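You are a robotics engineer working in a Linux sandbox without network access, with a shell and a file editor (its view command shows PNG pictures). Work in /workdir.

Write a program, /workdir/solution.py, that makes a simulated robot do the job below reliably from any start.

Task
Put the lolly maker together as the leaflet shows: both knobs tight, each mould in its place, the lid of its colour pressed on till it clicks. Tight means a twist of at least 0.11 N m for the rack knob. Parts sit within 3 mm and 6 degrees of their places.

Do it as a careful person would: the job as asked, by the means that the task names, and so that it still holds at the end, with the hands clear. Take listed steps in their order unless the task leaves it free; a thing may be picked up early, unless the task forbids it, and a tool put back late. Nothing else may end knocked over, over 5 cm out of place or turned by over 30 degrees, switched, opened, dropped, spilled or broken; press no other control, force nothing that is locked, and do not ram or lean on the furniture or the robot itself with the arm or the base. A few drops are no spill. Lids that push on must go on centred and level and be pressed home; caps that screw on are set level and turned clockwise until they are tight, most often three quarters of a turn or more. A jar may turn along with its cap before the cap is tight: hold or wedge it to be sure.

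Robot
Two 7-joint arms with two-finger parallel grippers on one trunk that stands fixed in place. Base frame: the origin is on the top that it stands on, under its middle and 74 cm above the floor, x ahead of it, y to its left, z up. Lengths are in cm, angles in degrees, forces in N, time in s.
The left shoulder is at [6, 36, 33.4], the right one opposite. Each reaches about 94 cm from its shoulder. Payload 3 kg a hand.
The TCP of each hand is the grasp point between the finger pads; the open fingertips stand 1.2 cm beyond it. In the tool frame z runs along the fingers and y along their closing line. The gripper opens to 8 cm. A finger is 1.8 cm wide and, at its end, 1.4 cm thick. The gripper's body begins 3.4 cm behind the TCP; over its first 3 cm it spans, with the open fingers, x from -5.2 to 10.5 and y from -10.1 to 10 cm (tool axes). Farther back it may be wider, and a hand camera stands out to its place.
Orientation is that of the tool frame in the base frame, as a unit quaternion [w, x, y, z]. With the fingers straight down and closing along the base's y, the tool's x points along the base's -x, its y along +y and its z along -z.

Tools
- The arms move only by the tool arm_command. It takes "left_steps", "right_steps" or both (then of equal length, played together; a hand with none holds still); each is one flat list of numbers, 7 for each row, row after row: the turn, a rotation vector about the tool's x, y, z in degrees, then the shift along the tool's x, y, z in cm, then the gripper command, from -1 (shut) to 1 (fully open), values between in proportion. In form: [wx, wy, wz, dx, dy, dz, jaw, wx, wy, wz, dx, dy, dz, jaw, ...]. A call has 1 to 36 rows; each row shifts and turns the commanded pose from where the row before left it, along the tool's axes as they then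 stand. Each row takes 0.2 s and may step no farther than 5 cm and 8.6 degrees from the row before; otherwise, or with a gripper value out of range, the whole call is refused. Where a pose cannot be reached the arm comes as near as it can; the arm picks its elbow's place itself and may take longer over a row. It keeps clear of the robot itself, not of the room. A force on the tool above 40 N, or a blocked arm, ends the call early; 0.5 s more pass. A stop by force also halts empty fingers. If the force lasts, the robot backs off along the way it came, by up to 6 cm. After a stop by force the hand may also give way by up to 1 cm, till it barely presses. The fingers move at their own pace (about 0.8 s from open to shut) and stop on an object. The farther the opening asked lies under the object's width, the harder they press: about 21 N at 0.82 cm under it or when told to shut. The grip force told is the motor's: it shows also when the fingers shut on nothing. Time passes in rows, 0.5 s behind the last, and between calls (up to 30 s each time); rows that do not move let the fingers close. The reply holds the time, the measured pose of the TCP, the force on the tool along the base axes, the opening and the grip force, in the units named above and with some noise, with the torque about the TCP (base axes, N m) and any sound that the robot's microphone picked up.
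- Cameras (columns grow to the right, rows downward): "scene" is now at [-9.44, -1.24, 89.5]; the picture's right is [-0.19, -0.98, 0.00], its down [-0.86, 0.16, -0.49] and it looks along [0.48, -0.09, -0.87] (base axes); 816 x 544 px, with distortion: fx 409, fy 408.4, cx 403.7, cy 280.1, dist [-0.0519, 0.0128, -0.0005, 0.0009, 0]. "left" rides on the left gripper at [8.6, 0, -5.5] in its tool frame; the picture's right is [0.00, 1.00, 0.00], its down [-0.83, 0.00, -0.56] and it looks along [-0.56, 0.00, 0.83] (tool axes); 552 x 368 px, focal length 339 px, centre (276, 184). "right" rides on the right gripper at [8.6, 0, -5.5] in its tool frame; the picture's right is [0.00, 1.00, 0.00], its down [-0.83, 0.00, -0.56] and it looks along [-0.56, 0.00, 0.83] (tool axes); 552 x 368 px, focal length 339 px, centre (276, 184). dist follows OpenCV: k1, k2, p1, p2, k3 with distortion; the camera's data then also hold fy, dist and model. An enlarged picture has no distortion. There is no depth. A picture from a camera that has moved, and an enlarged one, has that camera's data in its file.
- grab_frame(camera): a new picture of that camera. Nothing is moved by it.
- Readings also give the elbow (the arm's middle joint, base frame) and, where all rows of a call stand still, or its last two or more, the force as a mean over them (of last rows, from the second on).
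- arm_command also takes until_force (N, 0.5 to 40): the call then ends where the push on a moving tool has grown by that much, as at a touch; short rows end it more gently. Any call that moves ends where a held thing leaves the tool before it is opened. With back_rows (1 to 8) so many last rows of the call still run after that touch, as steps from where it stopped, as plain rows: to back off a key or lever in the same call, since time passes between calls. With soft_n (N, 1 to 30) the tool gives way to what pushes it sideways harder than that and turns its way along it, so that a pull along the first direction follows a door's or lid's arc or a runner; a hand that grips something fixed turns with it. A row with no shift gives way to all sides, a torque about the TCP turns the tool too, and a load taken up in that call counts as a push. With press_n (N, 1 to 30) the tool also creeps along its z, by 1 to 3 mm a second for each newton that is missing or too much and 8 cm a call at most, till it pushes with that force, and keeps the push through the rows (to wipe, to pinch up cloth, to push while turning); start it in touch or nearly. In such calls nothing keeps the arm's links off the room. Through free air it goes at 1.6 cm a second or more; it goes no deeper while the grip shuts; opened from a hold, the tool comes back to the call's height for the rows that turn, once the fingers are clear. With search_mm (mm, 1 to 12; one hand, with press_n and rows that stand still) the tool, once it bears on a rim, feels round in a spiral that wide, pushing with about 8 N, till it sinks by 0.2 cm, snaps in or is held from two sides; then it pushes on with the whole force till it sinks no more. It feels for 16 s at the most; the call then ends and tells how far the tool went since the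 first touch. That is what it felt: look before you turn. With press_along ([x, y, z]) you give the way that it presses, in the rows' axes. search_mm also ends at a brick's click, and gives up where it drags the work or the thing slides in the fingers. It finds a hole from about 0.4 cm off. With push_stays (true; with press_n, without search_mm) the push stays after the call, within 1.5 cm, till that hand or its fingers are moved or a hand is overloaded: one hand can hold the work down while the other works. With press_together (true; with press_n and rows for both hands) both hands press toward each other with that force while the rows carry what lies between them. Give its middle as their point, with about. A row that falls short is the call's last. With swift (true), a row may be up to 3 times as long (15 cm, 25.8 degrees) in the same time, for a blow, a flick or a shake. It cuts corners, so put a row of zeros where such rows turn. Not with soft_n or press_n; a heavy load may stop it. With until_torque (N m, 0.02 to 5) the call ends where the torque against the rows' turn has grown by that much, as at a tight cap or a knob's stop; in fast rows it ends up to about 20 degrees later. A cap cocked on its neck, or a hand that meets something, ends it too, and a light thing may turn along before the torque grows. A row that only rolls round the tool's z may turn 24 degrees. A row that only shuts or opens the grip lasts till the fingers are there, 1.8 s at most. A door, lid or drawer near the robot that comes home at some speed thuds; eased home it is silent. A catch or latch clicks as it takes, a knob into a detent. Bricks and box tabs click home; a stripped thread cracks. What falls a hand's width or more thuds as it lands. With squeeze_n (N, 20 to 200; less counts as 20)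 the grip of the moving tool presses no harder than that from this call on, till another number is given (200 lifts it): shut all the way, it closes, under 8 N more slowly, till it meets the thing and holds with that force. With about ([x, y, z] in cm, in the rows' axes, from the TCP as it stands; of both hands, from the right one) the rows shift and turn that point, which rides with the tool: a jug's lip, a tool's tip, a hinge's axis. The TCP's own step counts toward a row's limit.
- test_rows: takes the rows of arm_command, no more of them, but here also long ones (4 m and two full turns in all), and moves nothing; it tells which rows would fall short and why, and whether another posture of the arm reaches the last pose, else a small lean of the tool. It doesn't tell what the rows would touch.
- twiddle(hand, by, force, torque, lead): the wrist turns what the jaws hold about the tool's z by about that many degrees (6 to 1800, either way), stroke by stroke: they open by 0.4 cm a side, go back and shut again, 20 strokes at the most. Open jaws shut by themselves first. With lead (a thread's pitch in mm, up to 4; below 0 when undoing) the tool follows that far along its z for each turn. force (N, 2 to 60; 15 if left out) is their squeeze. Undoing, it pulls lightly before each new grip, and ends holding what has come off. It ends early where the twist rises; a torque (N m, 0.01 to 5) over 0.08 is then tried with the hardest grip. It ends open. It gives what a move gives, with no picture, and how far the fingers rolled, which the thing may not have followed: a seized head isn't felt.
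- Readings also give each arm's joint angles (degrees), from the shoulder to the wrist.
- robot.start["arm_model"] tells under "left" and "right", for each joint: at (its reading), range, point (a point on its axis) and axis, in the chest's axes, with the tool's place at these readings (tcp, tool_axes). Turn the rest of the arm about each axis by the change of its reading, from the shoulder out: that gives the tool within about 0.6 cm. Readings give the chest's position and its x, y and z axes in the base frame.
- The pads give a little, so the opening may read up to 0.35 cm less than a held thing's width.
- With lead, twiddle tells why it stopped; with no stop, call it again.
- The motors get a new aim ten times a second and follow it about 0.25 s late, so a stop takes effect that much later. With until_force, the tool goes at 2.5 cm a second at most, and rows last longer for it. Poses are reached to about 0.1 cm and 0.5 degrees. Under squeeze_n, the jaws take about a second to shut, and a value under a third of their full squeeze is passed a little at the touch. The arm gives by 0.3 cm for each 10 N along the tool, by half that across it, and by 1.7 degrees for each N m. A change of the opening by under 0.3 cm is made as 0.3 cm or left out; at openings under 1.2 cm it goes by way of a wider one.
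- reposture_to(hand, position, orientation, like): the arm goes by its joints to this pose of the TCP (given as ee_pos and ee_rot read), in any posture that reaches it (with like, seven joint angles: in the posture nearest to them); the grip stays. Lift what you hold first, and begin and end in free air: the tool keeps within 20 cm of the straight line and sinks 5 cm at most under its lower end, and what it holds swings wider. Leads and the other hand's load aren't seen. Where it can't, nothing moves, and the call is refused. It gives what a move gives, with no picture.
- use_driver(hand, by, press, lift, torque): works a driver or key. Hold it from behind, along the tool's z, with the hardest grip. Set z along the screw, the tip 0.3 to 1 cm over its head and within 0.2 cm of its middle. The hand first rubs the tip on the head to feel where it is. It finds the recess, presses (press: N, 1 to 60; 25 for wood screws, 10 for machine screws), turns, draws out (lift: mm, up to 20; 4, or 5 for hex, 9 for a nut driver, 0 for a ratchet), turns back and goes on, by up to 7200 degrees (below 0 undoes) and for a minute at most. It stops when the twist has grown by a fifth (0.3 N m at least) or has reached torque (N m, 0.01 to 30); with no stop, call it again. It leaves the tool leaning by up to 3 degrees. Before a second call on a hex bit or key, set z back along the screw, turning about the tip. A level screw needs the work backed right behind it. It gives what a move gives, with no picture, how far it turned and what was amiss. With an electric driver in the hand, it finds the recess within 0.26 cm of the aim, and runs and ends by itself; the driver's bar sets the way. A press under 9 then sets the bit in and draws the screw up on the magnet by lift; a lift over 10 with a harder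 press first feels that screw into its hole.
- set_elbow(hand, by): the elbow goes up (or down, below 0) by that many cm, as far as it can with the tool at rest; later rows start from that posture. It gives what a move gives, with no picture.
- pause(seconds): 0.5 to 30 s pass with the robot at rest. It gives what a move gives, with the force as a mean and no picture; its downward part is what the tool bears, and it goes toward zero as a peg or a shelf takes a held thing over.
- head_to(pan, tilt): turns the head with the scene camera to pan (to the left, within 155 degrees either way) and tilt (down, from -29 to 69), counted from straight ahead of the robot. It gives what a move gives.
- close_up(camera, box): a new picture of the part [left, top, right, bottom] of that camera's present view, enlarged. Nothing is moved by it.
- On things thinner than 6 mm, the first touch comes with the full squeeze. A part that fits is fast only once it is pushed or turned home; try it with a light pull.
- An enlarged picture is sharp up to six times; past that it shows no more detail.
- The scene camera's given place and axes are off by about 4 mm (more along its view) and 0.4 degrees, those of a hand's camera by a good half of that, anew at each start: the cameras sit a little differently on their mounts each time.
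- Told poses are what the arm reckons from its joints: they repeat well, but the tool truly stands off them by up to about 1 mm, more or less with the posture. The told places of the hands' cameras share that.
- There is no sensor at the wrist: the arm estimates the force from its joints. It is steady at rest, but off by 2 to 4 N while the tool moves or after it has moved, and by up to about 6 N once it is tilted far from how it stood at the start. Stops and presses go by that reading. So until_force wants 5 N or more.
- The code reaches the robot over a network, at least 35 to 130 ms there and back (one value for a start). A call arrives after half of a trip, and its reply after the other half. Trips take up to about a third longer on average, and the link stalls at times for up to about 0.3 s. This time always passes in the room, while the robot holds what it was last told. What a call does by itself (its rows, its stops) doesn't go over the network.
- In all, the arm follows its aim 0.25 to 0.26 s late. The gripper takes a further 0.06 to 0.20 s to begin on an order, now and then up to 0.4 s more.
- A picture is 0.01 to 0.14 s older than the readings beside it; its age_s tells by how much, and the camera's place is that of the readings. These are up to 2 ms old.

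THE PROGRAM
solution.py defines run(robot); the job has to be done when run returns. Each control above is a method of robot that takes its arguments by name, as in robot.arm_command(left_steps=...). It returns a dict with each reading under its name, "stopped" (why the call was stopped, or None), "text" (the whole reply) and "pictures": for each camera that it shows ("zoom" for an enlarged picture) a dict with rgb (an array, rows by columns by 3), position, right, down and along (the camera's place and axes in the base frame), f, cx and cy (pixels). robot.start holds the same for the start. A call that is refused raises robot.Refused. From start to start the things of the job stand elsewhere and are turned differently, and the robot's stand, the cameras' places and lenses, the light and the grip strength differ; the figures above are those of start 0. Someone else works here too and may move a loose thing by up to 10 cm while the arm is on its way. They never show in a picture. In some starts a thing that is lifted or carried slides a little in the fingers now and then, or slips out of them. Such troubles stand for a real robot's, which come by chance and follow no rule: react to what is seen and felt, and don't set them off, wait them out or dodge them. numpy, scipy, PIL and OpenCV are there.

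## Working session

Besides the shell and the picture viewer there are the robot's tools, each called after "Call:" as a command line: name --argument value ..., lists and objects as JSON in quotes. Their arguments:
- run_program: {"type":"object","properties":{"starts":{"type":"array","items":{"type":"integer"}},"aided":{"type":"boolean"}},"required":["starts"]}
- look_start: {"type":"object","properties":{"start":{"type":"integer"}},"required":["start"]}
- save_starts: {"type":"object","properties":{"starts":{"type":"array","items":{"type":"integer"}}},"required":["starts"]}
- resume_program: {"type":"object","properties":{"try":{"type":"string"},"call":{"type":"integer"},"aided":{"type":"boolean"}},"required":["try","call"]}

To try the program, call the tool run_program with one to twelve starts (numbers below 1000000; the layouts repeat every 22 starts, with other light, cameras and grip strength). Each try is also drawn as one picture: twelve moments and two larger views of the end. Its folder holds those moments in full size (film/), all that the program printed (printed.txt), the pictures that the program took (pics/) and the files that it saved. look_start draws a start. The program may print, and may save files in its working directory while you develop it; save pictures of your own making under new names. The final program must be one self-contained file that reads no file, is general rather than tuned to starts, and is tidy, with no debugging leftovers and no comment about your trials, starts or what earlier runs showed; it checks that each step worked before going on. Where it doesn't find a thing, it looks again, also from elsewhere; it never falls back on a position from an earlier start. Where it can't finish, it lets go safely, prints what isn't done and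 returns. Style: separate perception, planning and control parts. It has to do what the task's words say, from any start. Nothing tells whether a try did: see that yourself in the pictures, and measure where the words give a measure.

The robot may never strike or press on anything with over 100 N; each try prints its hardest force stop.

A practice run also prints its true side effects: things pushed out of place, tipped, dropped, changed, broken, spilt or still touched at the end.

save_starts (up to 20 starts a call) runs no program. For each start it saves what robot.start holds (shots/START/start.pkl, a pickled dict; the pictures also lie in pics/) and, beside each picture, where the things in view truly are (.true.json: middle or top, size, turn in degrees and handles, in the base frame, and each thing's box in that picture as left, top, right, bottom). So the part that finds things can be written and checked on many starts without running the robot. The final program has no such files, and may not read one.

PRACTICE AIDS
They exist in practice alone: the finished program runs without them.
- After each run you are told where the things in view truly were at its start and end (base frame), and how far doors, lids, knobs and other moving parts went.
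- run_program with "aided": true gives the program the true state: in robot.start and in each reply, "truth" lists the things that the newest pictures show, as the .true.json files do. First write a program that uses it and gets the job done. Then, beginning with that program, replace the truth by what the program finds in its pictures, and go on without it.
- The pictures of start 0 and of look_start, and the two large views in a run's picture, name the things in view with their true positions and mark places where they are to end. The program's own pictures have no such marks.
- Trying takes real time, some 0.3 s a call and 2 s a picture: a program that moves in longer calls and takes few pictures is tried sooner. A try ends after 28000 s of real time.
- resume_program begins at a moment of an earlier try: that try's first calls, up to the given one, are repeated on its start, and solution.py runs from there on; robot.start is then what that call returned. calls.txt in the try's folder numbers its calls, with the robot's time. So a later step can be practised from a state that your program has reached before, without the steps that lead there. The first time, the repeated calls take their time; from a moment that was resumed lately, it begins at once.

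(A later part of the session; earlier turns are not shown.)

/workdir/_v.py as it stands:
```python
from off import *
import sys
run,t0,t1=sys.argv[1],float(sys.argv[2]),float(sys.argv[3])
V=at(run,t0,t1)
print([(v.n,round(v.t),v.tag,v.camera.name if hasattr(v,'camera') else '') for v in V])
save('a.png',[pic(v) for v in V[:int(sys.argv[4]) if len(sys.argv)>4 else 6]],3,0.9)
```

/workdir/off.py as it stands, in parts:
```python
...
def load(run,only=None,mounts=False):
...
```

```bash
cd /workdir; python _v.py runs/034_start107 468 584 9; cat src/12_search.py
```

```text
[(58, 469, 'confirm', 'left'), (59, 478, 'held', 'left'), (60, 483, 'aim', 'left'), (61, 487, 'aim', 'left'), (62, 532, 'seated', 'left'), (63, 544, 'grasp', 'right'), (64, 555, 'grasp', 'left'), (65, 576, 'survey', 'left'), (66, 580, 'survey', 'left'), (67, 583, 'survey', 'scene'), (68, 583, 'survey', 'scene')]


# ======================================================================
# Perception: finding the things
# ======================================================================

PART_COLOURS = (*COLOURS, "blue")


class Table:
    """The table's outline: the rectangle round the green that the scene camera sees."""

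    def __init__(self, view):
        green = cv2.morphologyEx((view.maps["table"] > 0.6) * view.open, cv2.MORPH_OPEN, np.ones((5, 5), np.uint8))
        _, labels, stats, _ = cv2.connectedComponentsWithStats(green)
        areas = stats[:, cv2.CC_STAT_AREA] * (np.arange(len(stats)) > 0)
        rows, columns = np.nonzero(areas[labels] > 0.1 * areas.max())
        if not len(rows):
            raise Trouble("the table does not show")
        points = view.on_level(np.column_stack([columns, rows]), 0)[:, :2]
        self.corners = cv2.convexHull(cv2.boxPoints(cv2.minAreaRect(points.astype(np.float32))))[:, 0].astype(float)
        edges = np.roll(self.corners, -1, 0) - self.corners
        self.normals = unit(np.stack([edges[:, 1], -edges[:, 0]], 1))

    def room(self, points):
        """How far inside the outline each point lies."""
        return ((self.corners * self.normals).sum(1) - np.asarray(points)[..., :2] @ self.normals.T).min(-1)

    def beyond(self, way):
        """Boxes to keep out of past the edge that faces this way: low furniture may adjoin, with tall things on it."""
        k = (self.normals @ way[:2]).argmax()
        edge = flat_pose(*self.corners[k], 0, heading_of(self.normals[k]))
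        return [box_between((past, -150, 0), (past + 40, 150, height)).moved(edge) for past, height in ((2, 19), (9, 40))]

    def grid(self, spacing, margin):
        ticks = [np.arange(low, high, spacing) for low, high in zip(self.corners.min(0), self.corners.max(0))]
        points = np.stack(np.meshgrid(*ticks, [0.0]), -1).reshape(-1, 3)
        return points[self.room(points) > margin]


def coloured_places(view, table, known):
    """The places on the table where the view shows a part's colour that no known thing accounts for."""
    coloured = (sum(view.maps[colour] for colour in PART_COLOURS) > 0.6) * unaccounted(view, known)
    rows, columns = np.nonzero(cv2.erode(coloured, np.ones((3, 3), np.uint8)))
    points = view.on_level(np.column_stack([columns, rows]), 3.0)
    points = np.unique(np.rint(points[(table.room(points) > -1) & (points[:, 0] > 0)] / 3), axis=0) * 3
    return points * (1, 1, 0)


def unseen_places(views, table, standing):
    """The free places on the table of which none of the views gives a near look."""
    places = table.grid(5, 1) + Z
    places = places[(distance_to(solids_of(standing), places + Z) > 0.5) & (places[:, 0] > 0)]
    for view in views:
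        if len(places):
            near = np.array([view.scale(place) > 7 for place in places]) & view.shows(view.project(places))
            places = places[~near | hidden_by(solids_of(standing), places, view.pose.p)]
    return places * (1, 1, 0)


def spots_covering(points, radius):
    """A few spots such that every point is within the radius of one."""
    spots = []
    while len(points):
        near = norm(points[:, None] - points) < radius
        best = near[near.sum(1).argmax()]
        spots.append(points[best].mean(0))
        points = points[~best]
    return spots


def unaccounted(view, known):
    return view.open * (1 - cv2.dilate(view.silhouette(solids_of(known)), np.ones((5, 5), np.uint8)))


def evidence(view, material, known=()):
    """Per pixel, the evidence for and against a material; what may merely hide it counts as neither."""
    covers = {*PART_COLOURS, "wood" if material in PART_COLOURS else material} - {material}
    found = view.maps[material]
    if material in COLOURS:    # glints leave gaps in the colour
        found = cv2.morphologyEx(found, cv2.MORPH_CLOSE, np.ones((7, 7), np.uint8))
    against = np.clip(1 - found - 0.85 * sum(view.maps[name] for name in covers), 0, 1)
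    return np.dstack([found, against]) * unaccounted(view, known)[..., None]


class Area:
    """A grid of cells over part of the table, on which the views' evidence is added up."""

    def __init__(self, corners, cell):
        self.low, self.cell = np.min(corners, 0)[:2], cell
        self.size = tuple(int(n) + 1 for n in np.ptp(corners, axis=0)[:2] / cell)

    def votes(self, views, images, z):
        total = 0
        for view, image in zip(views, images):
            lens = np.array([[view.f, 0, view.middle[0] - 0.5], [0, view.f, view.middle[1] - 0.5], [0, 0, 1]])
            plane = np.transpose([self.cell * X, self.cell * Y, vec(*self.low, z) - view.pose.p])
            total = total + cv2.warpPerspective(image, lens @ view.pose.R.T @ plane, self.size,
                                                flags=cv2.INTER_LINEAR | cv2.WARP_INVERSE_MAP)
        return total[..., 0], total[..., 1]

    def place(self, row, column):
        return self.low + self.cell * np.stack([column, row], -1)


def level_template(boxes, z, holes=(), band=99.0):
    """Points at one height inside the boxes (no deeper than band), and points just outside them."""
    points = np.stack(np.meshgrid(*[np.arange(-16.1, 16.1, 0.5)] * 2, [z]), -1).reshape(-1, 3)
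    gap = distance_to([Box(Pose(box.pose.p * (1, 1, 0)), (*box.half[:2], 99)) for box in boxes], points)
    gap = np.max([gap, -band - gap, *(BORE - norm(points[:, :2] - hole) for hole in holes)], 0)
    return points[gap < -0.1], points[(gap > 0.3) & (gap < 1.3)]


def leaflet_template():
    def grid(xs, ys):
        return np.array([(x, y, 0.0) for x in xs for y in ys])
    across, beside, heights = range(-20, 21, 2), (-23.5, -22.5, 22.5, 23.5), (3, 12, 21, 28.5)
    return (np.vstack([LEAFLET_FACE(grid(across, heights)), grid(across, (1, 9, 17.5))]),
            np.vstack([LEAFLET_FACE(grid(across, [31.5])), LEAFLET_FACE(grid(beside, heights)),
                       grid(across, (-1.5, 20.5)), grid(beside, (1, 9, 17.5))]))


# For each large thing: its material, its template, and the angle after which it looks the same.
RIM = level_template(SOLIDS["tray"], TRAY_TOP, band=TRAY_RIM)
TEMPLATES = {"stand": ("white", level_template(SOLIDS["stand"][:1], PLATE_TOP), 180),
             "rack": ("blue", level_template(SOLIDS["rack"][:2], RACK_THICK, SEATS), 180),
             "tray": ("wood", RIM, 180),
             "holders": ("wood", [np.vstack(p) for p in zip(RIM, level_template(SOLIDS["holders"], HOLDER_TOP))], 360),
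             "leaflet": ("grey", leaflet_template(), 360)}
ATTACHED = {"holders": [Thing("tray", "wood", HOME)]}


def views_of(point, views, most=6):
    """The views that show a point best."""
    showing = [view for view in views if view.shows(view.project(point[None]))[0]]
    return sorted(showing, key=lambda view: -view.scale(point))[:most]


def find_large(kind, views, table, known=(), heights=(0.0,)):
    """The best fit of a large thing, from the places where its template matches best; or None."""
    material, (inside, outside), period = TEMPLATES[kind]
    area = Area(table.corners, 1.0 if kind == "leaflet" else 0.5)
    images = [evidence(view, material, known) for view in views]
    points = np.vstack([inside, outside])
    weights = np.repeat([0.5 / len(inside), -0.5 / len(outside)], [len(inside), len(outside)])
    half = int(norm(points[:, :2]).max() / area.cell) + 1
    places = area.place(*np.indices(area.size[::-1]))
    on_table, peaks = table.room(places) > 0, []
    for height in heights:
        levels = {z: area.votes(views, images, z + height) for z in np.unique(points[:, 2])}
        for yaw in np.arange(0, period, 3):
            cells = np.rint(points @ turn(Z, yaw).T / area.cell).astype(int) + half
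            score = 0
            for z, (yes, no) in levels.items():
                kernel, here = np.zeros((2 * half + 1,) * 2, np.float32), points[:, 2] == z
                np.add.at(kernel, (cells[here, 1], cells[here, 0]), weights[here])
                score = score + cv2.filter2D((yes - no) / (yes + no + 0.5), -1, kernel, borderType=cv2.BORDER_CONSTANT)
            peak = np.unravel_index((score * on_table).argmax(), score.shape)
            peaks.append((score[peak], flat_pose(*places[peak], height, yaw)))
    fits, least = [], max(0.2, 0.7 * max(score for score, _ in peaks))
    while peaks and len(fits) < 4:
        score, pose = max(peaks, key=lambda peak: peak[0])
        if score < least:
            break
        peaks = [(s, p) for s, p in peaks if norm(p.p - pose.p) > 5 or abs((p.yaw - pose.yaw + 45) % period - 45) > 15]
        found = fit(Thing(kind, material, pose), views_of(pose.p, views), LEVEL if kind == "rack" else RESTING,
                    (1.2, 0.8, 0.5, 0.3, 0.2), known, ATTACHED.get(kind, ()))
        fits.append((score + found.support, found))
        log("  large", kind, pose.p, pose.yaw, score, "->", found.thing.pose.p, found.thing.pose.yaw, found.support, found.seen)  #DEV
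    return max(fits, key=lambda entry: entry[0])[1] if fits else None


def rings(*radii_and_heights):
    return np.vstack([circle(radius, z, 6 if radius else 1) for radius, z in radii_and_heights])


# For each small part: points inside it, points just outside it, and the tilts at which to look for it.
PROBES = {"mould": (rings((0.9, 0.5), (1.1, 3.3), (1.3, 6.1)),
                    rings((2.3, 1.0), (2.6, 5.6), (0, -1.0), (0, 7.6)), (0, 25, 55, 78, 90, 180)),
          "lid": (rings((1.6, 0.2), *((0, z) for z in (3, 2.2, 1.4, 0.2, -1, -1.8, -2.6, -3.4, -4.2))),
                  rings((2.0, 2.6), (1.8, -3.0), (3.0, 0.2), (0, 4.6), (0, -6.0)), (0, 15, 45, 70, 85, 100, 115, 130, 155)),
          "knob": (rings((0.9, 0.45), (0.9, 1.15)), rings((2.1, 0.75), (0, -0.9), (0, 2.4)), (0, 30, 60, 90))}


def guesses(kind, volume, area, anchors, count):
    """The poses of a part that agree best with the voted volume, all different."""
    inside, outside, tilts = PROBES[kind]
    points = np.vstack([inside, outside]) - (0, 0, MIDDLE[kind] * (kind != "lid"))
    weights = np.repeat([1 / len(inside), -0.35 / len(outside)], [len(inside), len(outside)])
    axes = np.array([direction(heading, tilt) for tilt in tilts for heading in range(0, 360, 20 if tilt % 180 else 360)])
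    offsets = np.rint([points @ swing(Z, axis).T / area.cell for axis in axes]).astype(int)[..., ::-1]
    pad = np.abs(offsets).max()
    padded = np.pad(volume, pad, constant_values=-1)
    strides = np.array(padded.strides) // padded.itemsize
    starts = (anchors + pad) @ strides
    scores = np.array([padded.ravel()[starts[:, None] + offset @ strides] @ weights for offset in offsets])
    places = np.column_stack([area.place(anchors[:, 1], anchors[:, 2]), (anchors[:, 0] + 0.5) * area.cell])
    found = []
    for _ in range(count):
        a, k = np.unravel_index(scores.argmax(), scores.shape)
        if scores[a, k] < 0.2:
            break
        found.append(axis_pose(places[k] - axes[a] * MIDDLE[kind] * (kind != "lid"), axes[a]))
        scores[np.ix_(angle_between(axes, axes[a]) < 40, norm(places - places[k]) < 2.2)] = -9
    return found


def is_possible(part, others):
    """Whether a part could be there: above the table, and inside nothing but a hole made for it."""
    inside = PROBES[part.kind][0]
    lowest = {"lid": 0.0, "mould": 5.0}.get(part.kind, -9) if part.pose.tilt < 25 else -9
    return (part.pose(inside)[:, 2].min() > -0.2
            and distance_to(solids_of(others), part.pose(inside[inside[:, 2] > lowest])).min() > -0.3)


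def refine(part, views, around, freedom=FREE):
    """Fits a part; it is taken to stand on end, on the table or a tray, if that fits about as well."""
    found = fit(part, views, freedom, around=around)
    part, is_knob = found.thing, part.kind == "knob"
    lean = min(part.pose.tilt, 180 - part.pose.tilt) if is_knob else part.pose.tilt
    if lean < (25 if is_knob else 10):
        middle = MIDDLE.get(part.kind, 0)
        band = part.pose((0, 0, middle + KNOB_CHAMFER / 2 * is_knob))
        stances = [(floor + middle + up * KNOB_CHAMFER / 2 * is_knob - band[2], floor + middle, up)
                   for floor in (0.0, TRAY_TOP) for up in (1, -1)[:1 + is_knob]]
        miss, height, up = min(stances, key=lambda stance: abs(stance[0]) - 0.06 * stance[2])
        rests = abs(miss) < 0.5
        height, up = (height, up) if rests else (part.centre[2], 1)
        rot = turn(Z, part.pose.yaw) @ turn(X, 90 - 90 * up)
        standing = part.at(Pose((*part.centre[:2], height - up * middle), rot))
        standing = fit(standing, views, RESTING if rests else LEVEL, (0.5, 0.3, 0.2, 0.12), around)
        if standing.support > found.support - 0.06:
            found = standing
    return Fit(replace(found.thing, views=tuple(views)), found.support, found.seen)


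def explained(part, views, images):
    """How much fresh colour (square cm, summed over the views) the part accounts for, and what share of it that is."""
    gain = size = 0.0
    for view, image in zip(views, images):
        if view.shows(view.project(part.centre[None]))[0]:
            yes, no = image[view.silhouette(part.solids) > 0].sum(0) / max(view.scale(part.centre), 9) ** 2
            gain, size = gain + yes - 1.5 * no, size + yes + no + min(view.scale(part.centre) / 9, 1) ** 2
    return gain, gain / max(size, 1e-6)


def is_gone(thing, views):
    """Whether the views show clearly that a thing is not where it was."""
    images = []
    for view in views:
        image, doubt = evidence(view, thing.colour), 2 * int(view.camera.slack * view.scale(thing.centre)) + 3
        kernel = np.ones((doubt, doubt), np.uint8)
        images.append(np.dstack([cv2.dilate(image[..., 0], kernel), cv2.erode(image[..., 1], kernel)]))
    return explained(thing, views, images)[1] < -0.25


def propose(colour, views, images, area, table):
    """Guesses at the parts of one colour, a few for each lump in the voted volume."""
    yes, no = np.swapaxes([area.votes(views, images, z) for z in np.arange(0.25, 11, 0.5)], 0, 1)
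    volume = np.maximum((yes - 2.5 * no) / (yes + no + 0.7), -1)
    solid = (volume > 0.2) & (yes > 1.2) & (table.room(area.place(*np.indices(yes.shape[1:]))) > -3)
    labels, count = ndimage.label(solid, np.ones((3, 3, 3)))
    weights = ndimage.sum(yes, labels, range(1, count + 1))
    lumps = [np.argwhere(labels == k + 1) for k in np.argsort(-weights)[:8] if weights[k] > 15]
    return [Thing(kind, colour, pose) for lump in lumps for kind in (("knob",) if colour == "blue" else ("mould", "lid"))
            for pose in guesses(kind, volume, area, lump[::len(lump) // 1500 + 1], 4)]


def find_parts(views, table, known, remembered=()):
    """The moulds, lids and knobs on the table, apart from the known things.

    Remembered parts that the views show well compete with fresh guesses; the others stay unless they are gone.
    """
    area = Area(table.corners, 0.5)
    remembered = [part for part in remembered if not is_gone(part, views)]
    found = [part for part in remembered if sum(view.scale(part.centre) > 9 for view in views_of(part.centre, views)) < 2]
    for colour in PART_COLOURS:
        own = [part for part in remembered if part.colour == colour and part not in found]
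        tried, fits = [], []

        def fresh_evidence():
            same = [thing for thing in (*known, *found) if thing.colour == colour or thing.kind == "leaflet"]
            return [evidence(view, colour, same) for view in views]

        images = fresh_evidence()
        for _ in range(3):
            before = len(found)
            for guess in own + propose(colour, views, images, area, table):
                if not any(guess.kind == old.kind and norm(guess.centre - old.centre) < 0.6
                           and angle_between(guess.pose.axis, old.pose.axis) < 10 for old in tried):
                    tried.append(guess)
                    fits.append(refine(guess, views_of(guess.centre, views, 5), [*known, *found]))
            while True:
                rated = [(*explained(f.thing, views, images), f) for f in fits
                         if f.support > 0.3 and is_possible(f.thing, [*known, *found])]
                rated = [(gain * (0.5 + f.support), f) for gain, share, f in rated if gain > 5 and share > (0.15 if f.good else 0.35)]
                fits = [f for _, f in rated]
                if not rated:
                    break
                found.append(max(rated, key=lambda entry: entry[0])[1].thing)
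                if _VERB[0]: _g, _f = max(rated, key=lambda entry: entry[0]); log("  part", _f.thing, _f.thing.centre, "tilt", _f.thing.pose.tilt, "gain", _g, "share", explained(_f.thing, views, images)[1], "sup", _f.support, len(tried))  #DEV
                images = fresh_evidence()
            if len(found) == before:
                break
        for part in own:
            if is_possible(part, found):
                found.append(part)
    return found


def slid_poses(thing, tool, views, around, count=3):
    """The poses to which a thing may have slid and swung between the pads that agree best with the views."""
    inside, outside, _ = PROBES[thing.kind]
    weights = np.repeat([1 / len(inside), -0.35 / len(outside)], [len(inside), len(outside)])
    held, ticks = tool.inverse() @ thing.pose, np.arange(-2.8, 2.9, 0.4)
    shifts, swings = map(np.array, zip(*(((x, 0, z), swung) for x in ticks for z in ticks for swung in range(-100, 101, 10))))
    rots = turn(Y, swings[:, None])
    uv = [view.project(tool(held(np.vstack([inside, outside])) @ np.swapaxes(rots, 1, 2) + shifts[:, None])) for view in views]
    alike = [other for other in around if other.colour == thing.colour]
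    scores = sum((sample(evidence(view, thing.colour, alike), at) @ (1, -1) * view.shows(at)) @ weights
                 for view, at in zip(views, uv)) - norm(shifts) / 30 - np.abs(swings) / 600
    scores[distance_to(thing.at(held).solids, np.einsum("nij,ni->nj", rots, 0.3 * Z - shifts)) > 1.0] = -9
    poses = []
    for _ in range(count):
        k = scores.argmax()
        poses.append(tool @ Pose(shifts[k], rots[k]) @ held)
        scores[(norm(shifts - shifts[k]) < 1.0) & (np.abs(swings - swings[k]) < 25)] = -9
    return poses


# How far one view may show a held thing off its grip: cm along, degrees about (across it, the closing line, its axis).
# A mould's outline says little about its distance, so at first it is only let slide along its axis.
PLAY = {"rack": (0.3, 0.04, 0.5, 0.7, 6, 0.7), "knob": (0.1, 0.02, 0.3, 0.3, 6, 0.3),
        "mould": (0.012, 0.04, 0.5, 0.7, 5, 0.7), "lid": (0.3, 0.04, 0.5, 0.7, 5, 40)}
WIDE_PLAY = {"rack": (0.6, 0.4, 1, 9, 9, 2), "knob": (0.3, 0.05, 0.3, 1, 6, 0.3),
             "mould": (0.3, 0.12, 0.5, 2.5, 6, 0.7), "lid": (0.3, 0.12, 0.5, 2.5, 6, 40)}
SMALL_SLIPS = ((0.6, 0), (0, 18), (0, -18), (0.4, 40), (0.4, -40))    # cm down, degrees swung


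def find_held(thing, tool, views, around):
    """Fits a thing that is held at the tool: between the pads it can slide and swing, and the thin rack can tip.

    The farther a fit lies from the grip, the better it has to be.
    """
    def best_from(poses, play):
        fits, hinge = [], tool.R[:, 1]
        for pose, roll in itertools.product(poses, (0, 90) if thing.kind == "lid" else (0,)):
            across = unit(np.cross(hinge, pose.axis + 0.01 * tool.axis))
            fits.append(fit(thing.at(pose @ flat_pose(0, 0, 0, roll)), views, play, (0.6, 0.4, 0.25, 0.15, 0.1), around,
                            axes=np.column_stack([across, hinge, np.cross(across, hinge)])))
        return max(fits, key=lambda found: found.sureness)

    def slipped(down, swung, tipped=0):
        return tool.shifted(-down * Z) @ Pose(R=turn(Y, swung) @ turn(X, tipped)) @ tool.inverse() @ thing.pose

    play = (PLAY if len(views) == 1 else WIDE_PLAY)[thing.kind]
    best = best_from([thing.pose], play)
    if best.support < 0.75 and best.seen > 0.08:
        found = best_from([slipped(*slip) for slip in SMALL_SLIPS], play)
        best = found if found.sureness > max(0.65, best.support + 0.2) else best
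    if best.sureness < 0.65 and thing.kind != "knob":
        starts = ([slipped(0.2, swung, tipped) for swung in range(-20, 21, 10) for tipped in range(-20, 21, 10)]
                  if thing.kind == "rack" else [thing.pose, *slid_poses(thing, tool, views, around)])
        found = best_from(starts, WIDE_PLAY[thing.kind])
        best = found if found.sureness > max(0.85, best.sureness + 0.3) and found.seen > 0.2 else best
    return best


def shows_mouth(mould, lid, view):
    """Whether the bright rim and dark inside of a mould show at its place, under a lid that is held over it."""
    rim = view.project(mould.pose(circle(1.55, MOULD_HEIGHT, 60)))
    inward = unit(rim.mean(0) - rim)
    free = sample(unaccounted(view, [lid]), rim[None])[0] > 0
    found = find_edges(view, "bright", rim[free], inward[free], 0.25 * view.scale(mould.centre))[1]
    log("  mouth?", free.sum(), found.mean())  #DEV
    return bool(found.mean() > 0.65)


PLAN_PANEL = (5.5, 21.0, 0.0, 9.0)


def read_plan(view, leaflet):
    """The colour for each seat, from the leaflet's drawing of the finished maker from above; or None."""
    left, right, bottom, top = PLAN_PANEL
    step = 0.05
    panel = np.stack(np.meshgrid(np.arange(left, right, step), np.arange(bottom, top, step), [0.0]), -1)[:, :, 0]
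    uv = view.project((leaflet.pose @ LEAFLET_FACE)(panel))
    discs = []
    for colour in COLOURS:
        patch = ndimage.binary_fill_holes((sample(view.maps[colour], uv) > 0.5) & view.shows(uv))
        patch = cv2.morphologyEx(patch.astype(np.uint8), cv2.MORPH_OPEN, np.ones((9, 9), np.uint8))
        _, _, stats, middles = cv2.connectedComponentsWithStats(patch)
        discs += [(*(middle * step), colour) for stat, middle in zip(stats[1:], middles[1:])
                  if 1.4 < stat[cv2.CC_STAT_AREA] * step ** 2 < 5.0 and stat[2:4].max() * step < 2.7]
    discs.sort(key=lambda disc: -disc[1])
    rows = [sorted(discs[:3]), sorted(discs[3:])]
    if len(discs) != len(SEATS) or any(np.ptp([disc[1] for disc in row]) > 1.0 for row in rows):
        return None
    return [disc[2] for row in rows for disc in row]


def stripe_side(stand, views):
    """+1 or -1 for the side of the stand, along its y, that bears the blue stripe; 0 if neither shows it."""
    blue = {}
    for side in (-1, 1):
        band = stand.pose(np.array([(x, 5.85 * side, z) for x in np.arange(-4, 4.1, 0.5) for z in (0.3, 0.4, 0.5)]))
        facing = [view for view in views if unit(stand.pose.local(view.pose.p) - (0, 5.8 * side, 0))[1] * side > 0.2]
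        blue[side] = max([(sample(view.maps["blue"], view.project(band)[None]) * view.shows(view.project(band))).mean()
                          for view in facing], default=0.0)
    side = max(blue, key=blue.get)
    log("  stripe", blue)  #DEV
    return side if blue[side] > 0.15 + 2 * blue[-side] else 0
```

View /workdir/a.png

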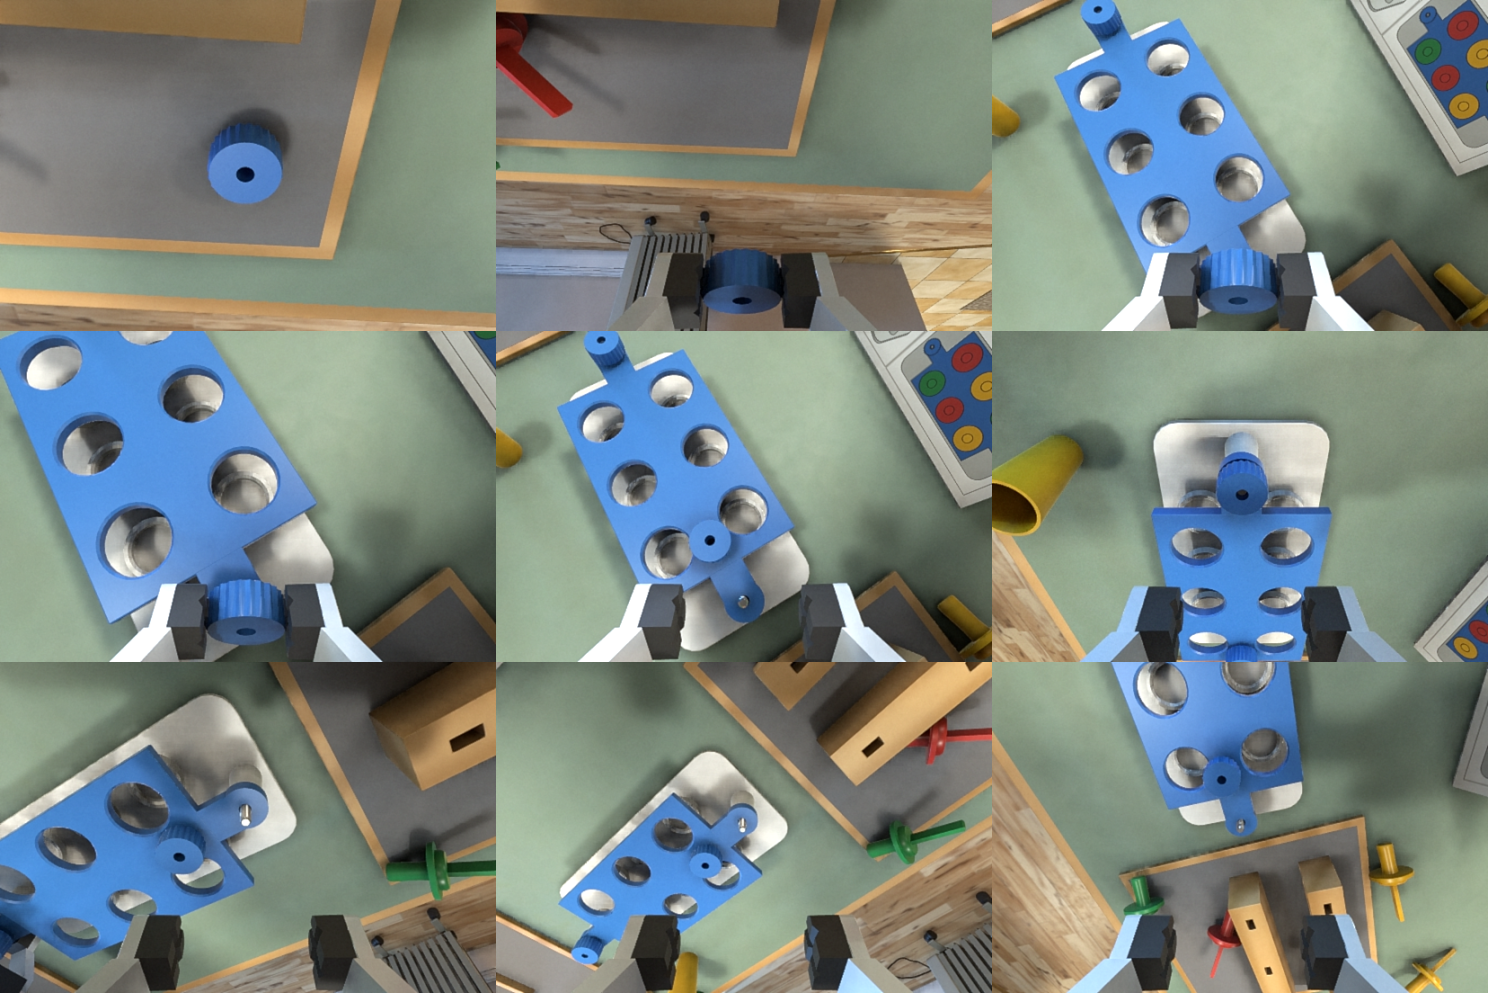

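```bash
cd /workdir; cat src/05_things.py; sed -n 95,303p src/10_views.py
```

```text
# The things of the job, each in its own frame.
HOME = Pose()
COLOURS = ("red", "yellow", "green")
PLATE_TOP, POST_TOP, STUD_TOP, RACK_THICK = 0.8, 4.0, 6.0, 0.8
RACK_TOP = POST_TOP + RACK_THICK
STUDS = [(-10.8, 0.0), (10.8, 0.0)]
SEATS = [(x, y) for y in (2.9, -2.9) for x in (-5.6, 0.0, 5.6)]
BORE = 1.66
MOULD_HEIGHT, KNOB_HEIGHT, KNOB_CHAMFER, HANDLE_TOP, STICK_END = 6.6, 1.5, 0.3, 3.4, -4.8
TRAY_TOP, TRAY_HALF, TRAY_RIM, HOLDER_TOP = 0.8, vec(13.5, 13.0), 0.8, 5.6
CLUTTER_TOP = HOLDER_TOP + HANDLE_TOP + 0.8
LEAFLET_SIZE, LEAFLET_LEAN = (42.0, 29.7), 30.0
LEAFLET_FACE = Pose((0, 0, 0.5), turn(X, 90 - LEAFLET_LEAN))


def upright_at(x, y):
    return Pose((x, y, 0))


SOLIDS = {
    "mould": [Cone(HOME, 0, 1.29, MOULD_HEIGHT, 1.8)],
    "lid": [Cone(HOME, 0.4, 0.73, HANDLE_TOP, 0.73), Cone(HOME, 0, 2.1, 0.4, 2.1), Cone(HOME, -0.6, 1.42, 0, 1.52),
            box_between((-0.5, -0.2, STICK_END), (0.5, 0.2, -0.6))],
    "knob": [Cone(HOME, KNOB_CHAMFER, 1.31, KNOB_HEIGHT, 1.31), Cone(HOME, 0, 0.75, KNOB_CHAMFER, 1.31)],
    "rack": [box_between((-8.4, -5.4, 0), (8.4, 5.4, RACK_THICK)), box_between((-10.8, -1.2, 0), (10.8, 1.2, RACK_THICK)),
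             *(Cone(upright_at(*at), 0, 1.34, RACK_THICK, 1.34) for at in STUDS)],
    "stand": [box_between((-12.5, -5.8, 0), (12.5, 5.8, PLATE_TOP)),
              *(Cone(upright_at(*at), PLATE_TOP, 1.1, POST_TOP, 0.9) for at in STUDS),
              *(Cone(upright_at(*at), POST_TOP, 0.3, STUD_TOP, 0.3) for at in STUDS)],
    "tray": [box_between((*-TRAY_HALF, 0), (*TRAY_HALF, TRAY_TOP))],
    "holders": [box_between((-10.0, y - 1.6, TRAY_TOP), (10.0, y + 1.6, HOLDER_TOP)) for y in (0.0, 7.5)],
    "leaflet": [box_between((-21.0, 0, -0.4), (21.0, 29.7, 0)).moved(LEAFLET_FACE),
                box_between((-21.0, 0, 0), (21.0, 18.8, 0.5)), box_between((-15.0, 8.0, 0), (15.0, 17.0, 14.0))],
}
SKIN = {kind: np.vstack([solid.surface(0.6) for solid in SOLIDS[kind]]) for kind in ("mould", "lid", "knob", "rack")}
MIDDLE = {"mould": MOULD_HEIGHT / 2, "lid": -0.7, "knob": KNOB_HEIGHT / 2}


@dataclass(eq=False)
class Thing:
    kind: str
    colour: str
    pose: Pose
    views: tuple = ()    # the views in which it was found
    fast: bool = False    # screwed tight, or clicked on

    @property
    def solids(self):
        return [solid.moved(self.pose) for solid in SOLIDS[self.kind]]

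    @property
    def centre(self):
        return self.pose((0, 0, MIDDLE.get(self.kind, 0)))

    def at(self, pose):
        return replace(self, pose=pose)

    def __str__(self):
        return f"{self.colour} {self.kind}" if self.colour in COLOURS else self.kind


def solids_of(things):
    return [solid for thing in things for solid in thing.solids]
    @property
    def pose(self):
        return self.told @ self.camera.mount

    def project(self, points):
        q = self.pose.local(points)
        return self.middle + self.f * q[..., :2] / np.maximum(q[..., 2:], 0.5) - 0.5

    def scale(self, point):
        """Roughly, pixels to the centimetre at a point."""
        sight = self.pose.local(point)
        return self.f / max(sight[2], 0.7 * norm(sight))

    def shows(self, uv):
        height, width = self.open.shape
        u, v = np.rint(uv[..., 0]).astype(int), np.rint(uv[..., 1]).astype(int)
        inside = (u > 1) & (u < width - 2) & (v > 1) & (v < height - 2)
        return inside & (self.open[v.clip(0, height - 1), u.clip(0, width - 1)] > 0)

    def paint(self, image, corners, value):
        hull = cv2.convexHull(np.rint(self.project(corners).clip(-4000, 4000) * 8).astype(np.int32))
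        cv2.fillConvexPoly(image, hull, value, shift=3)

    def mask_robot(self, boxes, centres, radii):
        """Leaves out the boxes that cover the grippers and the balls that cover the arms."""
        for box in boxes:
            corners = Box(box.pose, box.half + max(0.18, 4 / self.scale(box.pose.p))).corners()
            if self.pose.local(corners)[:, 2].min() > 1:
                self.paint(self.open, corners, 0)
        for centre, radius in zip(centres, radii):
            sight = centre - self.pose.p
            if sight @ self.pose.axis > 1.5 * radius:
                self.paint(self.open, axis_pose(centre, sight)(circle(radius, 0, 12)), 0)

    def on_level(self, uv, z):
        """Where the rays through these pixels reach the height z."""
        rays = np.column_stack([(uv + 0.5 - self.middle) / self.f, np.ones(len(uv))]) @ self.pose.R.T
        return self.pose.p + rays * (z - self.pose.p[2]) / np.minimum(rays[:, 2:], -0.05)

    def silhouette(self, solids):
        image = np.zeros(self.open.shape, np.uint8)
        for solid in solids:
            self.paint(image, solid.corners(), 1)
        return image


def hidden_by(solids, points, eye, ahead=0.25):
    """For which points the line to the eye, from that far ahead of them on, meets the boxes round the solids."""
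    hidden = np.zeros(len(points), bool)
    middle = points.mean(0)
    spread, sight = norm(points - middle).max(), unit(eye - middle)
    for solid in solids:
        if norm(np.cross(solid.pose.p - middle, sight)) > solid.reach + spread:
            continue
        if isinstance(solid, Cone):
            z0, r0, z1, r1 = solid.ends
            radius = 0.93 * max(r0, r1)
            solid = Box(solid.pose @ Pose((0, 0, (z0 + z1) / 2)), (radius, radius, (z1 - z0) / 2))
        start = solid.pose.local(points)
        way = unit(solid.pose.local(eye) - start) + 1e-9
        a, b = (-solid.half - start) / way, (solid.half - start) / way
        hidden |= np.maximum(np.minimum(a, b).max(1), ahead) < np.maximum(a, b).min(1)
    return hidden


class Hull:
    """The convex outline of some corners as an eye sees it."""

    def __init__(self, eye, corners):
        rays = unit(corners - eye)
        flat = rays @ axis_pose(eye, rays.mean(0)).R
        order = cv2.convexHull((flat[:, :2] / np.maximum(flat[:, 2:], 0.02)).astype(np.float32), returnPoints=False)[:, 0]
        ring = np.append(order, order[0])
        self.eye, self.corners = eye, corners[ring]
        self.normals = unit(np.cross(rays[ring[1:]], rays[ring[:-1]]))
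        self.along = np.append(0, np.cumsum(norm(np.diff(self.corners, axis=0))))

    def points(self, spacing):
        at = np.arange(spacing / 2, max(self.along[-1], spacing), spacing)
        edge = (np.searchsorted(self.along, at) - 1).clip(0, len(self.normals) - 1)
        return np.stack([np.interp(at, self.along, c) for c in self.corners.T], 1), self.normals[edge]

    def holds(self, points):
        return ((points - self.eye) @ self.normals.T < 0).all(1)


def plate_corners():
    radius = 1.8
    return np.vstack([circle(radius, PLATE_TOP, 32, (x * (12.5 - radius), y * (5.8 - radius)))
                      for x in (-1, 1) for y in (-1, 1)])


FIGURES = {kind: [solid.corners() for solid in solids] for kind, solids in SOLIDS.items()}
FIGURES.update(stand=[plate_corners()], leaflet=FIGURES["leaflet"][:2], knob=[np.vstack(FIGURES["knob"])],
               tray=[Box(Pose((0, 0, TRAY_TOP)), (*(TRAY_HALF - TRAY_RIM), 0)).corners()])
OPENINGS = {"rack": [(circle(BORE, 0.12, 32, at), circle(BORE, RACK_THICK - 0.12, 32, at)) for at in SEATS]}


def outline(thing, view):
    """Points on the thing's silhouette, and the outward directions there in the picture."""
    eye, pixel = view.pose, 1 / view.scale(thing.centre)
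    hulls = [Hull(eye.p, thing.pose(corners)) for corners in FIGURES[thing.kind]]
    spacing = max(2.5 * pixel, 0.12, hulls[0].along[-1] / 200)
    found = []
    for hull in hulls:
        points, normals = hull.points(spacing)
        keep = ~np.any([other.holds(points + 1.5 * pixel * normals) for other in hulls], 0)
        found.append((points[keep], normals[keep]))
    for rims in OPENINGS.get(thing.kind, ()):
        for rim, facing in itertools.permutations([Hull(eye.p, thing.pose(corners)) for corners in rims]):
            points, normals = rim.points(spacing)
            keep = facing.holds(points)
            found.append((points[keep], -normals[keep]))
    points, normals = map(np.vstack, zip(*found))
    return points, unit(normals @ eye.R[:, :2])


def find_edges(view, material, uv, normals, reach):
    """How far along each normal the material really ends (pixels), and whether it does."""
    step = max(0.75, reach / 12)
    count = int(reach / step) + 4
    offsets = (np.arange(-count, count) + 0.5) * step
    profile = sample(view.maps[material], uv[:, None] + offsets[:, None] * normals[:, None])
    total = np.pad(np.cumsum(profile, 1), ((0, 0), (1, 0)))
    fall = np.minimum((2 * total[:, 3:-3] - total[:, :-6] - total[:, 6:]) / 3, 1.5)
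    places = np.arange(3 - count, count - 2) * step
    best = (fall * (1 - 0.45 * np.abs(places) / reach)).argmax(1)
    near = places[best][:, None] + np.arange(-3, 4) * 0.7
    change = norm(np.diff(sample(view.rgb, uv[:, None] + near[..., None] * normals[:, None]), axis=1)) ** 3 + 1e-12
    return (change * (near[:, 1:] - 0.35)).sum(1) / change.sum(1), fall[np.arange(len(uv)), best] > 0.35


@dataclass
class Fit:
    thing: Thing
    support: float
    seen: float

    @property
    def good(self):
        return self.support > 0.6 and self.seen > 0.2

    @property
    def sureness(self):
        return self.support * min(self.seen / 0.15, 1)


FREE, LEVEL, RESTING = (3, 3, 3, 40, 40, 40), (3, 3, 1, 0.01, 0.01, 40), (3, 3, 0.02, 0.01, 0.01, 40)
MATERIAL = {"stand": "bright", "tray": "grey", "leaflet": "paper", "holders": "wood"}


def fit(thing, views, freedom=FREE, reaches=(0.8, 0.5, 0.3, 0.2, 0.12), around=(), attached=(), learn=None,
        axes=np.eye(3)):
    """Moves a model until its outline lies on the edges in the views.

    freedom is the doubt about its start (cm along, degrees about the axes). The things around
    may hide it; attached things, given in its frame, move with it. Each view may be off by its
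    camera's slack; with learn, that camera's place on its mount is solved for as well.
    """
    first = thing
    askew = [learn.slack if learn else 1.0] * 3
    doubt = np.concatenate([freedom[:3], np.radians(freedom[3:]), askew, np.radians(askew),
                            np.repeat([0.03 if learn else view.camera.slack for view in views], 2)])
    frame = block_diag(axes, axes, np.eye(len(doubt) - 6))
    prior, state, support, seen = frame @ np.diag(doubt ** -2.0) @ frame.T, np.zeros(len(doubt)), 0.0, 0.0
    around = [(other.colour, other.solids) for other in around]
    for reach in reaches:
        rows, misses, scales, counts = [], [], [], np.zeros(2)
        pieces = [thing, *(other.at(thing.pose @ other.pose) for other in attached)]
        for (k, view), piece in itertools.product(enumerate(views), pieces):
            points, normals = outline(piece, view)
            material = MATERIAL.get(piece.kind, piece.colour)
            scale, eye = view.scale(thing.centre), view.pose
            uv = view.project(points) + state[12 + 2 * k:14 + 2 * k] * scale
            visible = view.shows(uv)
            for colour, solids in around + [(other.colour, other.solids) for other in pieces if other is not piece]:
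                visible &= ~hidden_by(solids, points, eye.p, -15 if colour == material else 0.25)
            counts += visible.sum(), len(points)
            if not visible.any():
                continue
            offset, found = find_edges(view, material, uv[visible], normals[visible], max(2.5, reach * scale))
            points, normals = points[visible][found], normals[visible][found]
            q = eye.local(points)
            slope = view.f / q[:, 2:] * np.column_stack([normals, -(normals * q[:, :2]).sum(1) / q[:, 2]])
            row = np.zeros((len(q), len(state)))
            row[:, :3] = slope @ eye.R.T
            row[:, 3:6] = np.cross(points - thing.centre, row[:, :3])
            if view.camera is learn:
                row[:, 6:12] = -np.hstack([slope, np.cross(q, slope)])
            row[:, 12 + 2 * k:14 + 2 * k] = normals * scale
            rows.append(row)
            misses.append(offset[found])
            scales.append(np.full(len(q), scale))
        if sum(map(len, rows)) < 8:
            return Fit(first, 0.0, counts[0] / max(counts[1], 1))
        rows, misses, scales = np.vstack(rows), np.concatenate(misses), np.concatenate(scales)
        step = np.zeros(len(state))
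        for width in (0.6, 0.3, 0.2):
            tolerance = np.maximum(0.8, width * reach * scales)
            weight = 1 / (1 + ((misses - rows @ step) / tolerance) ** 2) ** 2 / (2 * tolerance) ** 2
            step = np.linalg.solve(rows.T @ (weight[:, None] * rows) + prior, rows.T @ (weight * misses) - prior @ state)
        state += step
        spin = turn(step[3:6], np.degrees(1))
        thing = thing.at(Pose(thing.centre + step[:3] + spin @ (thing.pose.p - thing.centre), spin @ thing.pose.R))
        if learn:
            learn.mount = learn.mount @ Pose(step[6:9], turn(step[9:12], np.degrees(1)))
        support = (np.abs(misses - rows @ step) < np.maximum(1.3, 0.085 * scales)).sum() / counts[0]
        seen = counts[0] / counts[1]
    return Fit(thing, support, seen)
```

```bash
cd /workdir; grep "stock knob" runs/034_start107/log.txt | cut -c1-120; cat t14.py; cat t15.py; cat t20.py | head -40; cat t21.py | head -40; python - <<'E'
import pickle,glob
for n in range(22):
    L=pickle.load(open(f'lay/{n}.pkl','rb'))
    if n==0: print(type(L), (L[0] if isinstance(L,list) else list(L.keys())))
E
```

```text
[158]   stock knob [65.19, 36.44, 0.93] tilt 17.66 head 119.5
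[158]   stock knob [83.07, 23.31, 1.64] tilt 59.87 head 139.31
[456]   stock knob [83.07, 23.31, 1.64] tilt 59.87 head 139.31
from t10 import *
def restore(run,t0,t1,tags=None,k=-1):
    """planner in the state of a logged picture"""
    v=at(run,t0,t1,tags)[k]; n=int(run.split('start')[1])%22
    T,A,W,M,P=setup(n); w=v.world
    W.stand,W.leaflet,W.mounted,W.loose,W.fixtures,W.held=w.stand,w.leaflet,w.mounted,w.loose,w.fixtures,w.held
    for t in W.mounted: t.fast=True
    return v,A,W,M,P
# regression: first survey of real runs -> parts vs the true layout
from off import *
import mock,sys,core
def check(r):
    n=int(r.split('start')[1])%22; T=mock.layout(n)
    V=at(r,60,260,('survey',)); k=[i for i,v in enumerate(V) if v.camera.name=='scene']; V=V[1:k[2]] if len(k)>2 else V[1:]
    later=at(r,V[-1].t+1,V[-1].t+60)
    if not later or not later[0].world: return
    w=later[0].world; table=Table(load(r,[0])[1][0])
    known=[w.leaflet,w.stand,*w.fixtures]+[t for t in w.loose if t.kind=='rack']
    P=find_parts(V,table,known); out=[]; used=set(); E=[]
    for t in T[6:]:
        c=[p for p in P if p.kind==t.kind and p.colour==t.colour]; p=min(c,key=lambda p:norm(p.centre-t.centre),default=None)
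        if p is None or norm(p.centre-t.centre)>.45: out.append(f'BAD {t} {t.centre.round(1)} got {p and p.centre.round(1)}')
        if p is not None and norm(p.centre-t.centre)<3:
            used.add(p); E.append(explained(p,V,[evidence(v,p.colour,[w.leaflet]) for v in V])[1])
    print(r[-11:],len(V),'min share',np.sort(E)[:3].round(2),out,[f'EXTRA {p} {p.centre.round(1)}' for p in P if p not in used],flush=True)
for r in sys.argv[1:]: check(r)
"""regression of check_seated fits"""
from off import *
import re,sys
for run in sorted(glob.glob('runs/027*')+glob.glob('runs/029*')+glob.glob('runs/030*')):
    L=[l for l in open(run+'/log.txt').read().split('\n') if ' seated ' in l or '] STEP' in l]
    out=[]
    for i,l in enumerate(L):
        if ' seated ' not in l: continue
        kind=re.search('(rack|knob|mould|lid)',l).group(1)
        if kind not in sys.argv[1:]: continue
        st=[x for x in L[:i] if 'STEP' in x][-1]; step=[s for s in leaflet_steps('red yellow green green red yellow'.split()) if s.name in st][0]
        t=float(l[1:l.index(']')]); v=at(run,t,t,['seated'])[-1]; w=v.world
        thing=Thing(step.kind,step.colour,step.seat); others=[o for o in w.mounted if not(o.kind==kind and norm(o.pose.p-step.seat.p)<1)]
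        f=fit(w.stand,[v],(0.6, 0.6, 0.02, 0.01, 0.01, 3),around=w.loose,attached=w.mounted)
        if f.seen>.1: w.stand=w.stand.at(flat_pose(*f.thing.pose.p[:2],0,f.thing.pose.yaw))
        e=w.on_stand(thing); around=w.loose+[w.stand]+[w.on_stand(o) for o in others]
        f=fit(e,[v],(0.06, 0.06, 1, 1, 1, 1),around=around)
        out.append(f"{t:.0f}:{f.thing.centre[2]-e.centre[2]:+.2f}/{f.support:.2f}/{f.seen:.1f}")
    print(run[5:],*out)
"""regression of the in-hand fits"""
from off import *
import re,sys
for run in sys.argv[1:]:
    L=[l for l in open(run+'/log.txt').read().split('\n') if ']   held ' in l]; sup=[]; t0=time.time()
    for l in L:
        t=float(l[1:l.index(']')]); V=at(run,t,t,['held','pass','aim']); V=[v for v in V if v.t==V[-1].t and v.camera.name!="scene"]
        if not V or not V[0].world.held: continue
        w=V[0].world; h=V[0].camera.name; tool=w.tools[h]; th=w.in_hand(h,tool)
        f=find_held(th,tool,V,w.others()); n=[float(x) for x in re.findall(r'-?\d+\.?\d*',l[l.index(']'):])]
        d=tool.local(f.thing.centre)-tool.local(th.centre); sw=angle_between(f.thing.pose.axis,th.pose.axis); osw=angle_between(turn(vec(*n[3:6]),1)@tool.R.T@th.pose.axis,tool.R.T@th.pose.axis)
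        if f.seen>.1: sup.append(f.support)
        if norm(d-n[:3])>.3 or abs(sw-osw)>4 or (f.support<.6 and f.seen>.1): print(' ',int(t),V[0].tag,len(V),th,'old',np.array(n[:3]),round(osw),n[6],n[7],'new',d,round(sw),round(f.support,2),round(f.seen,2))
    print(run,len(L),np.percentile(sup,[5,25,50]),round(time.time()-t0),flush=True)
<class 'list'> ('leaflet', 'grey', array([3.24515597e+01, 1.85506627e+01, 1.76925079e-05]), array([[ 5.95260715e-01, -8.03532626e-01,  2.38134419e-06],
       [ 8.03532626e-01,  5.95260715e-01, -1.09434561e-07],
       [-1.32958640e-06,  1.97862984e-06,  1.00000000e+00]]))
```

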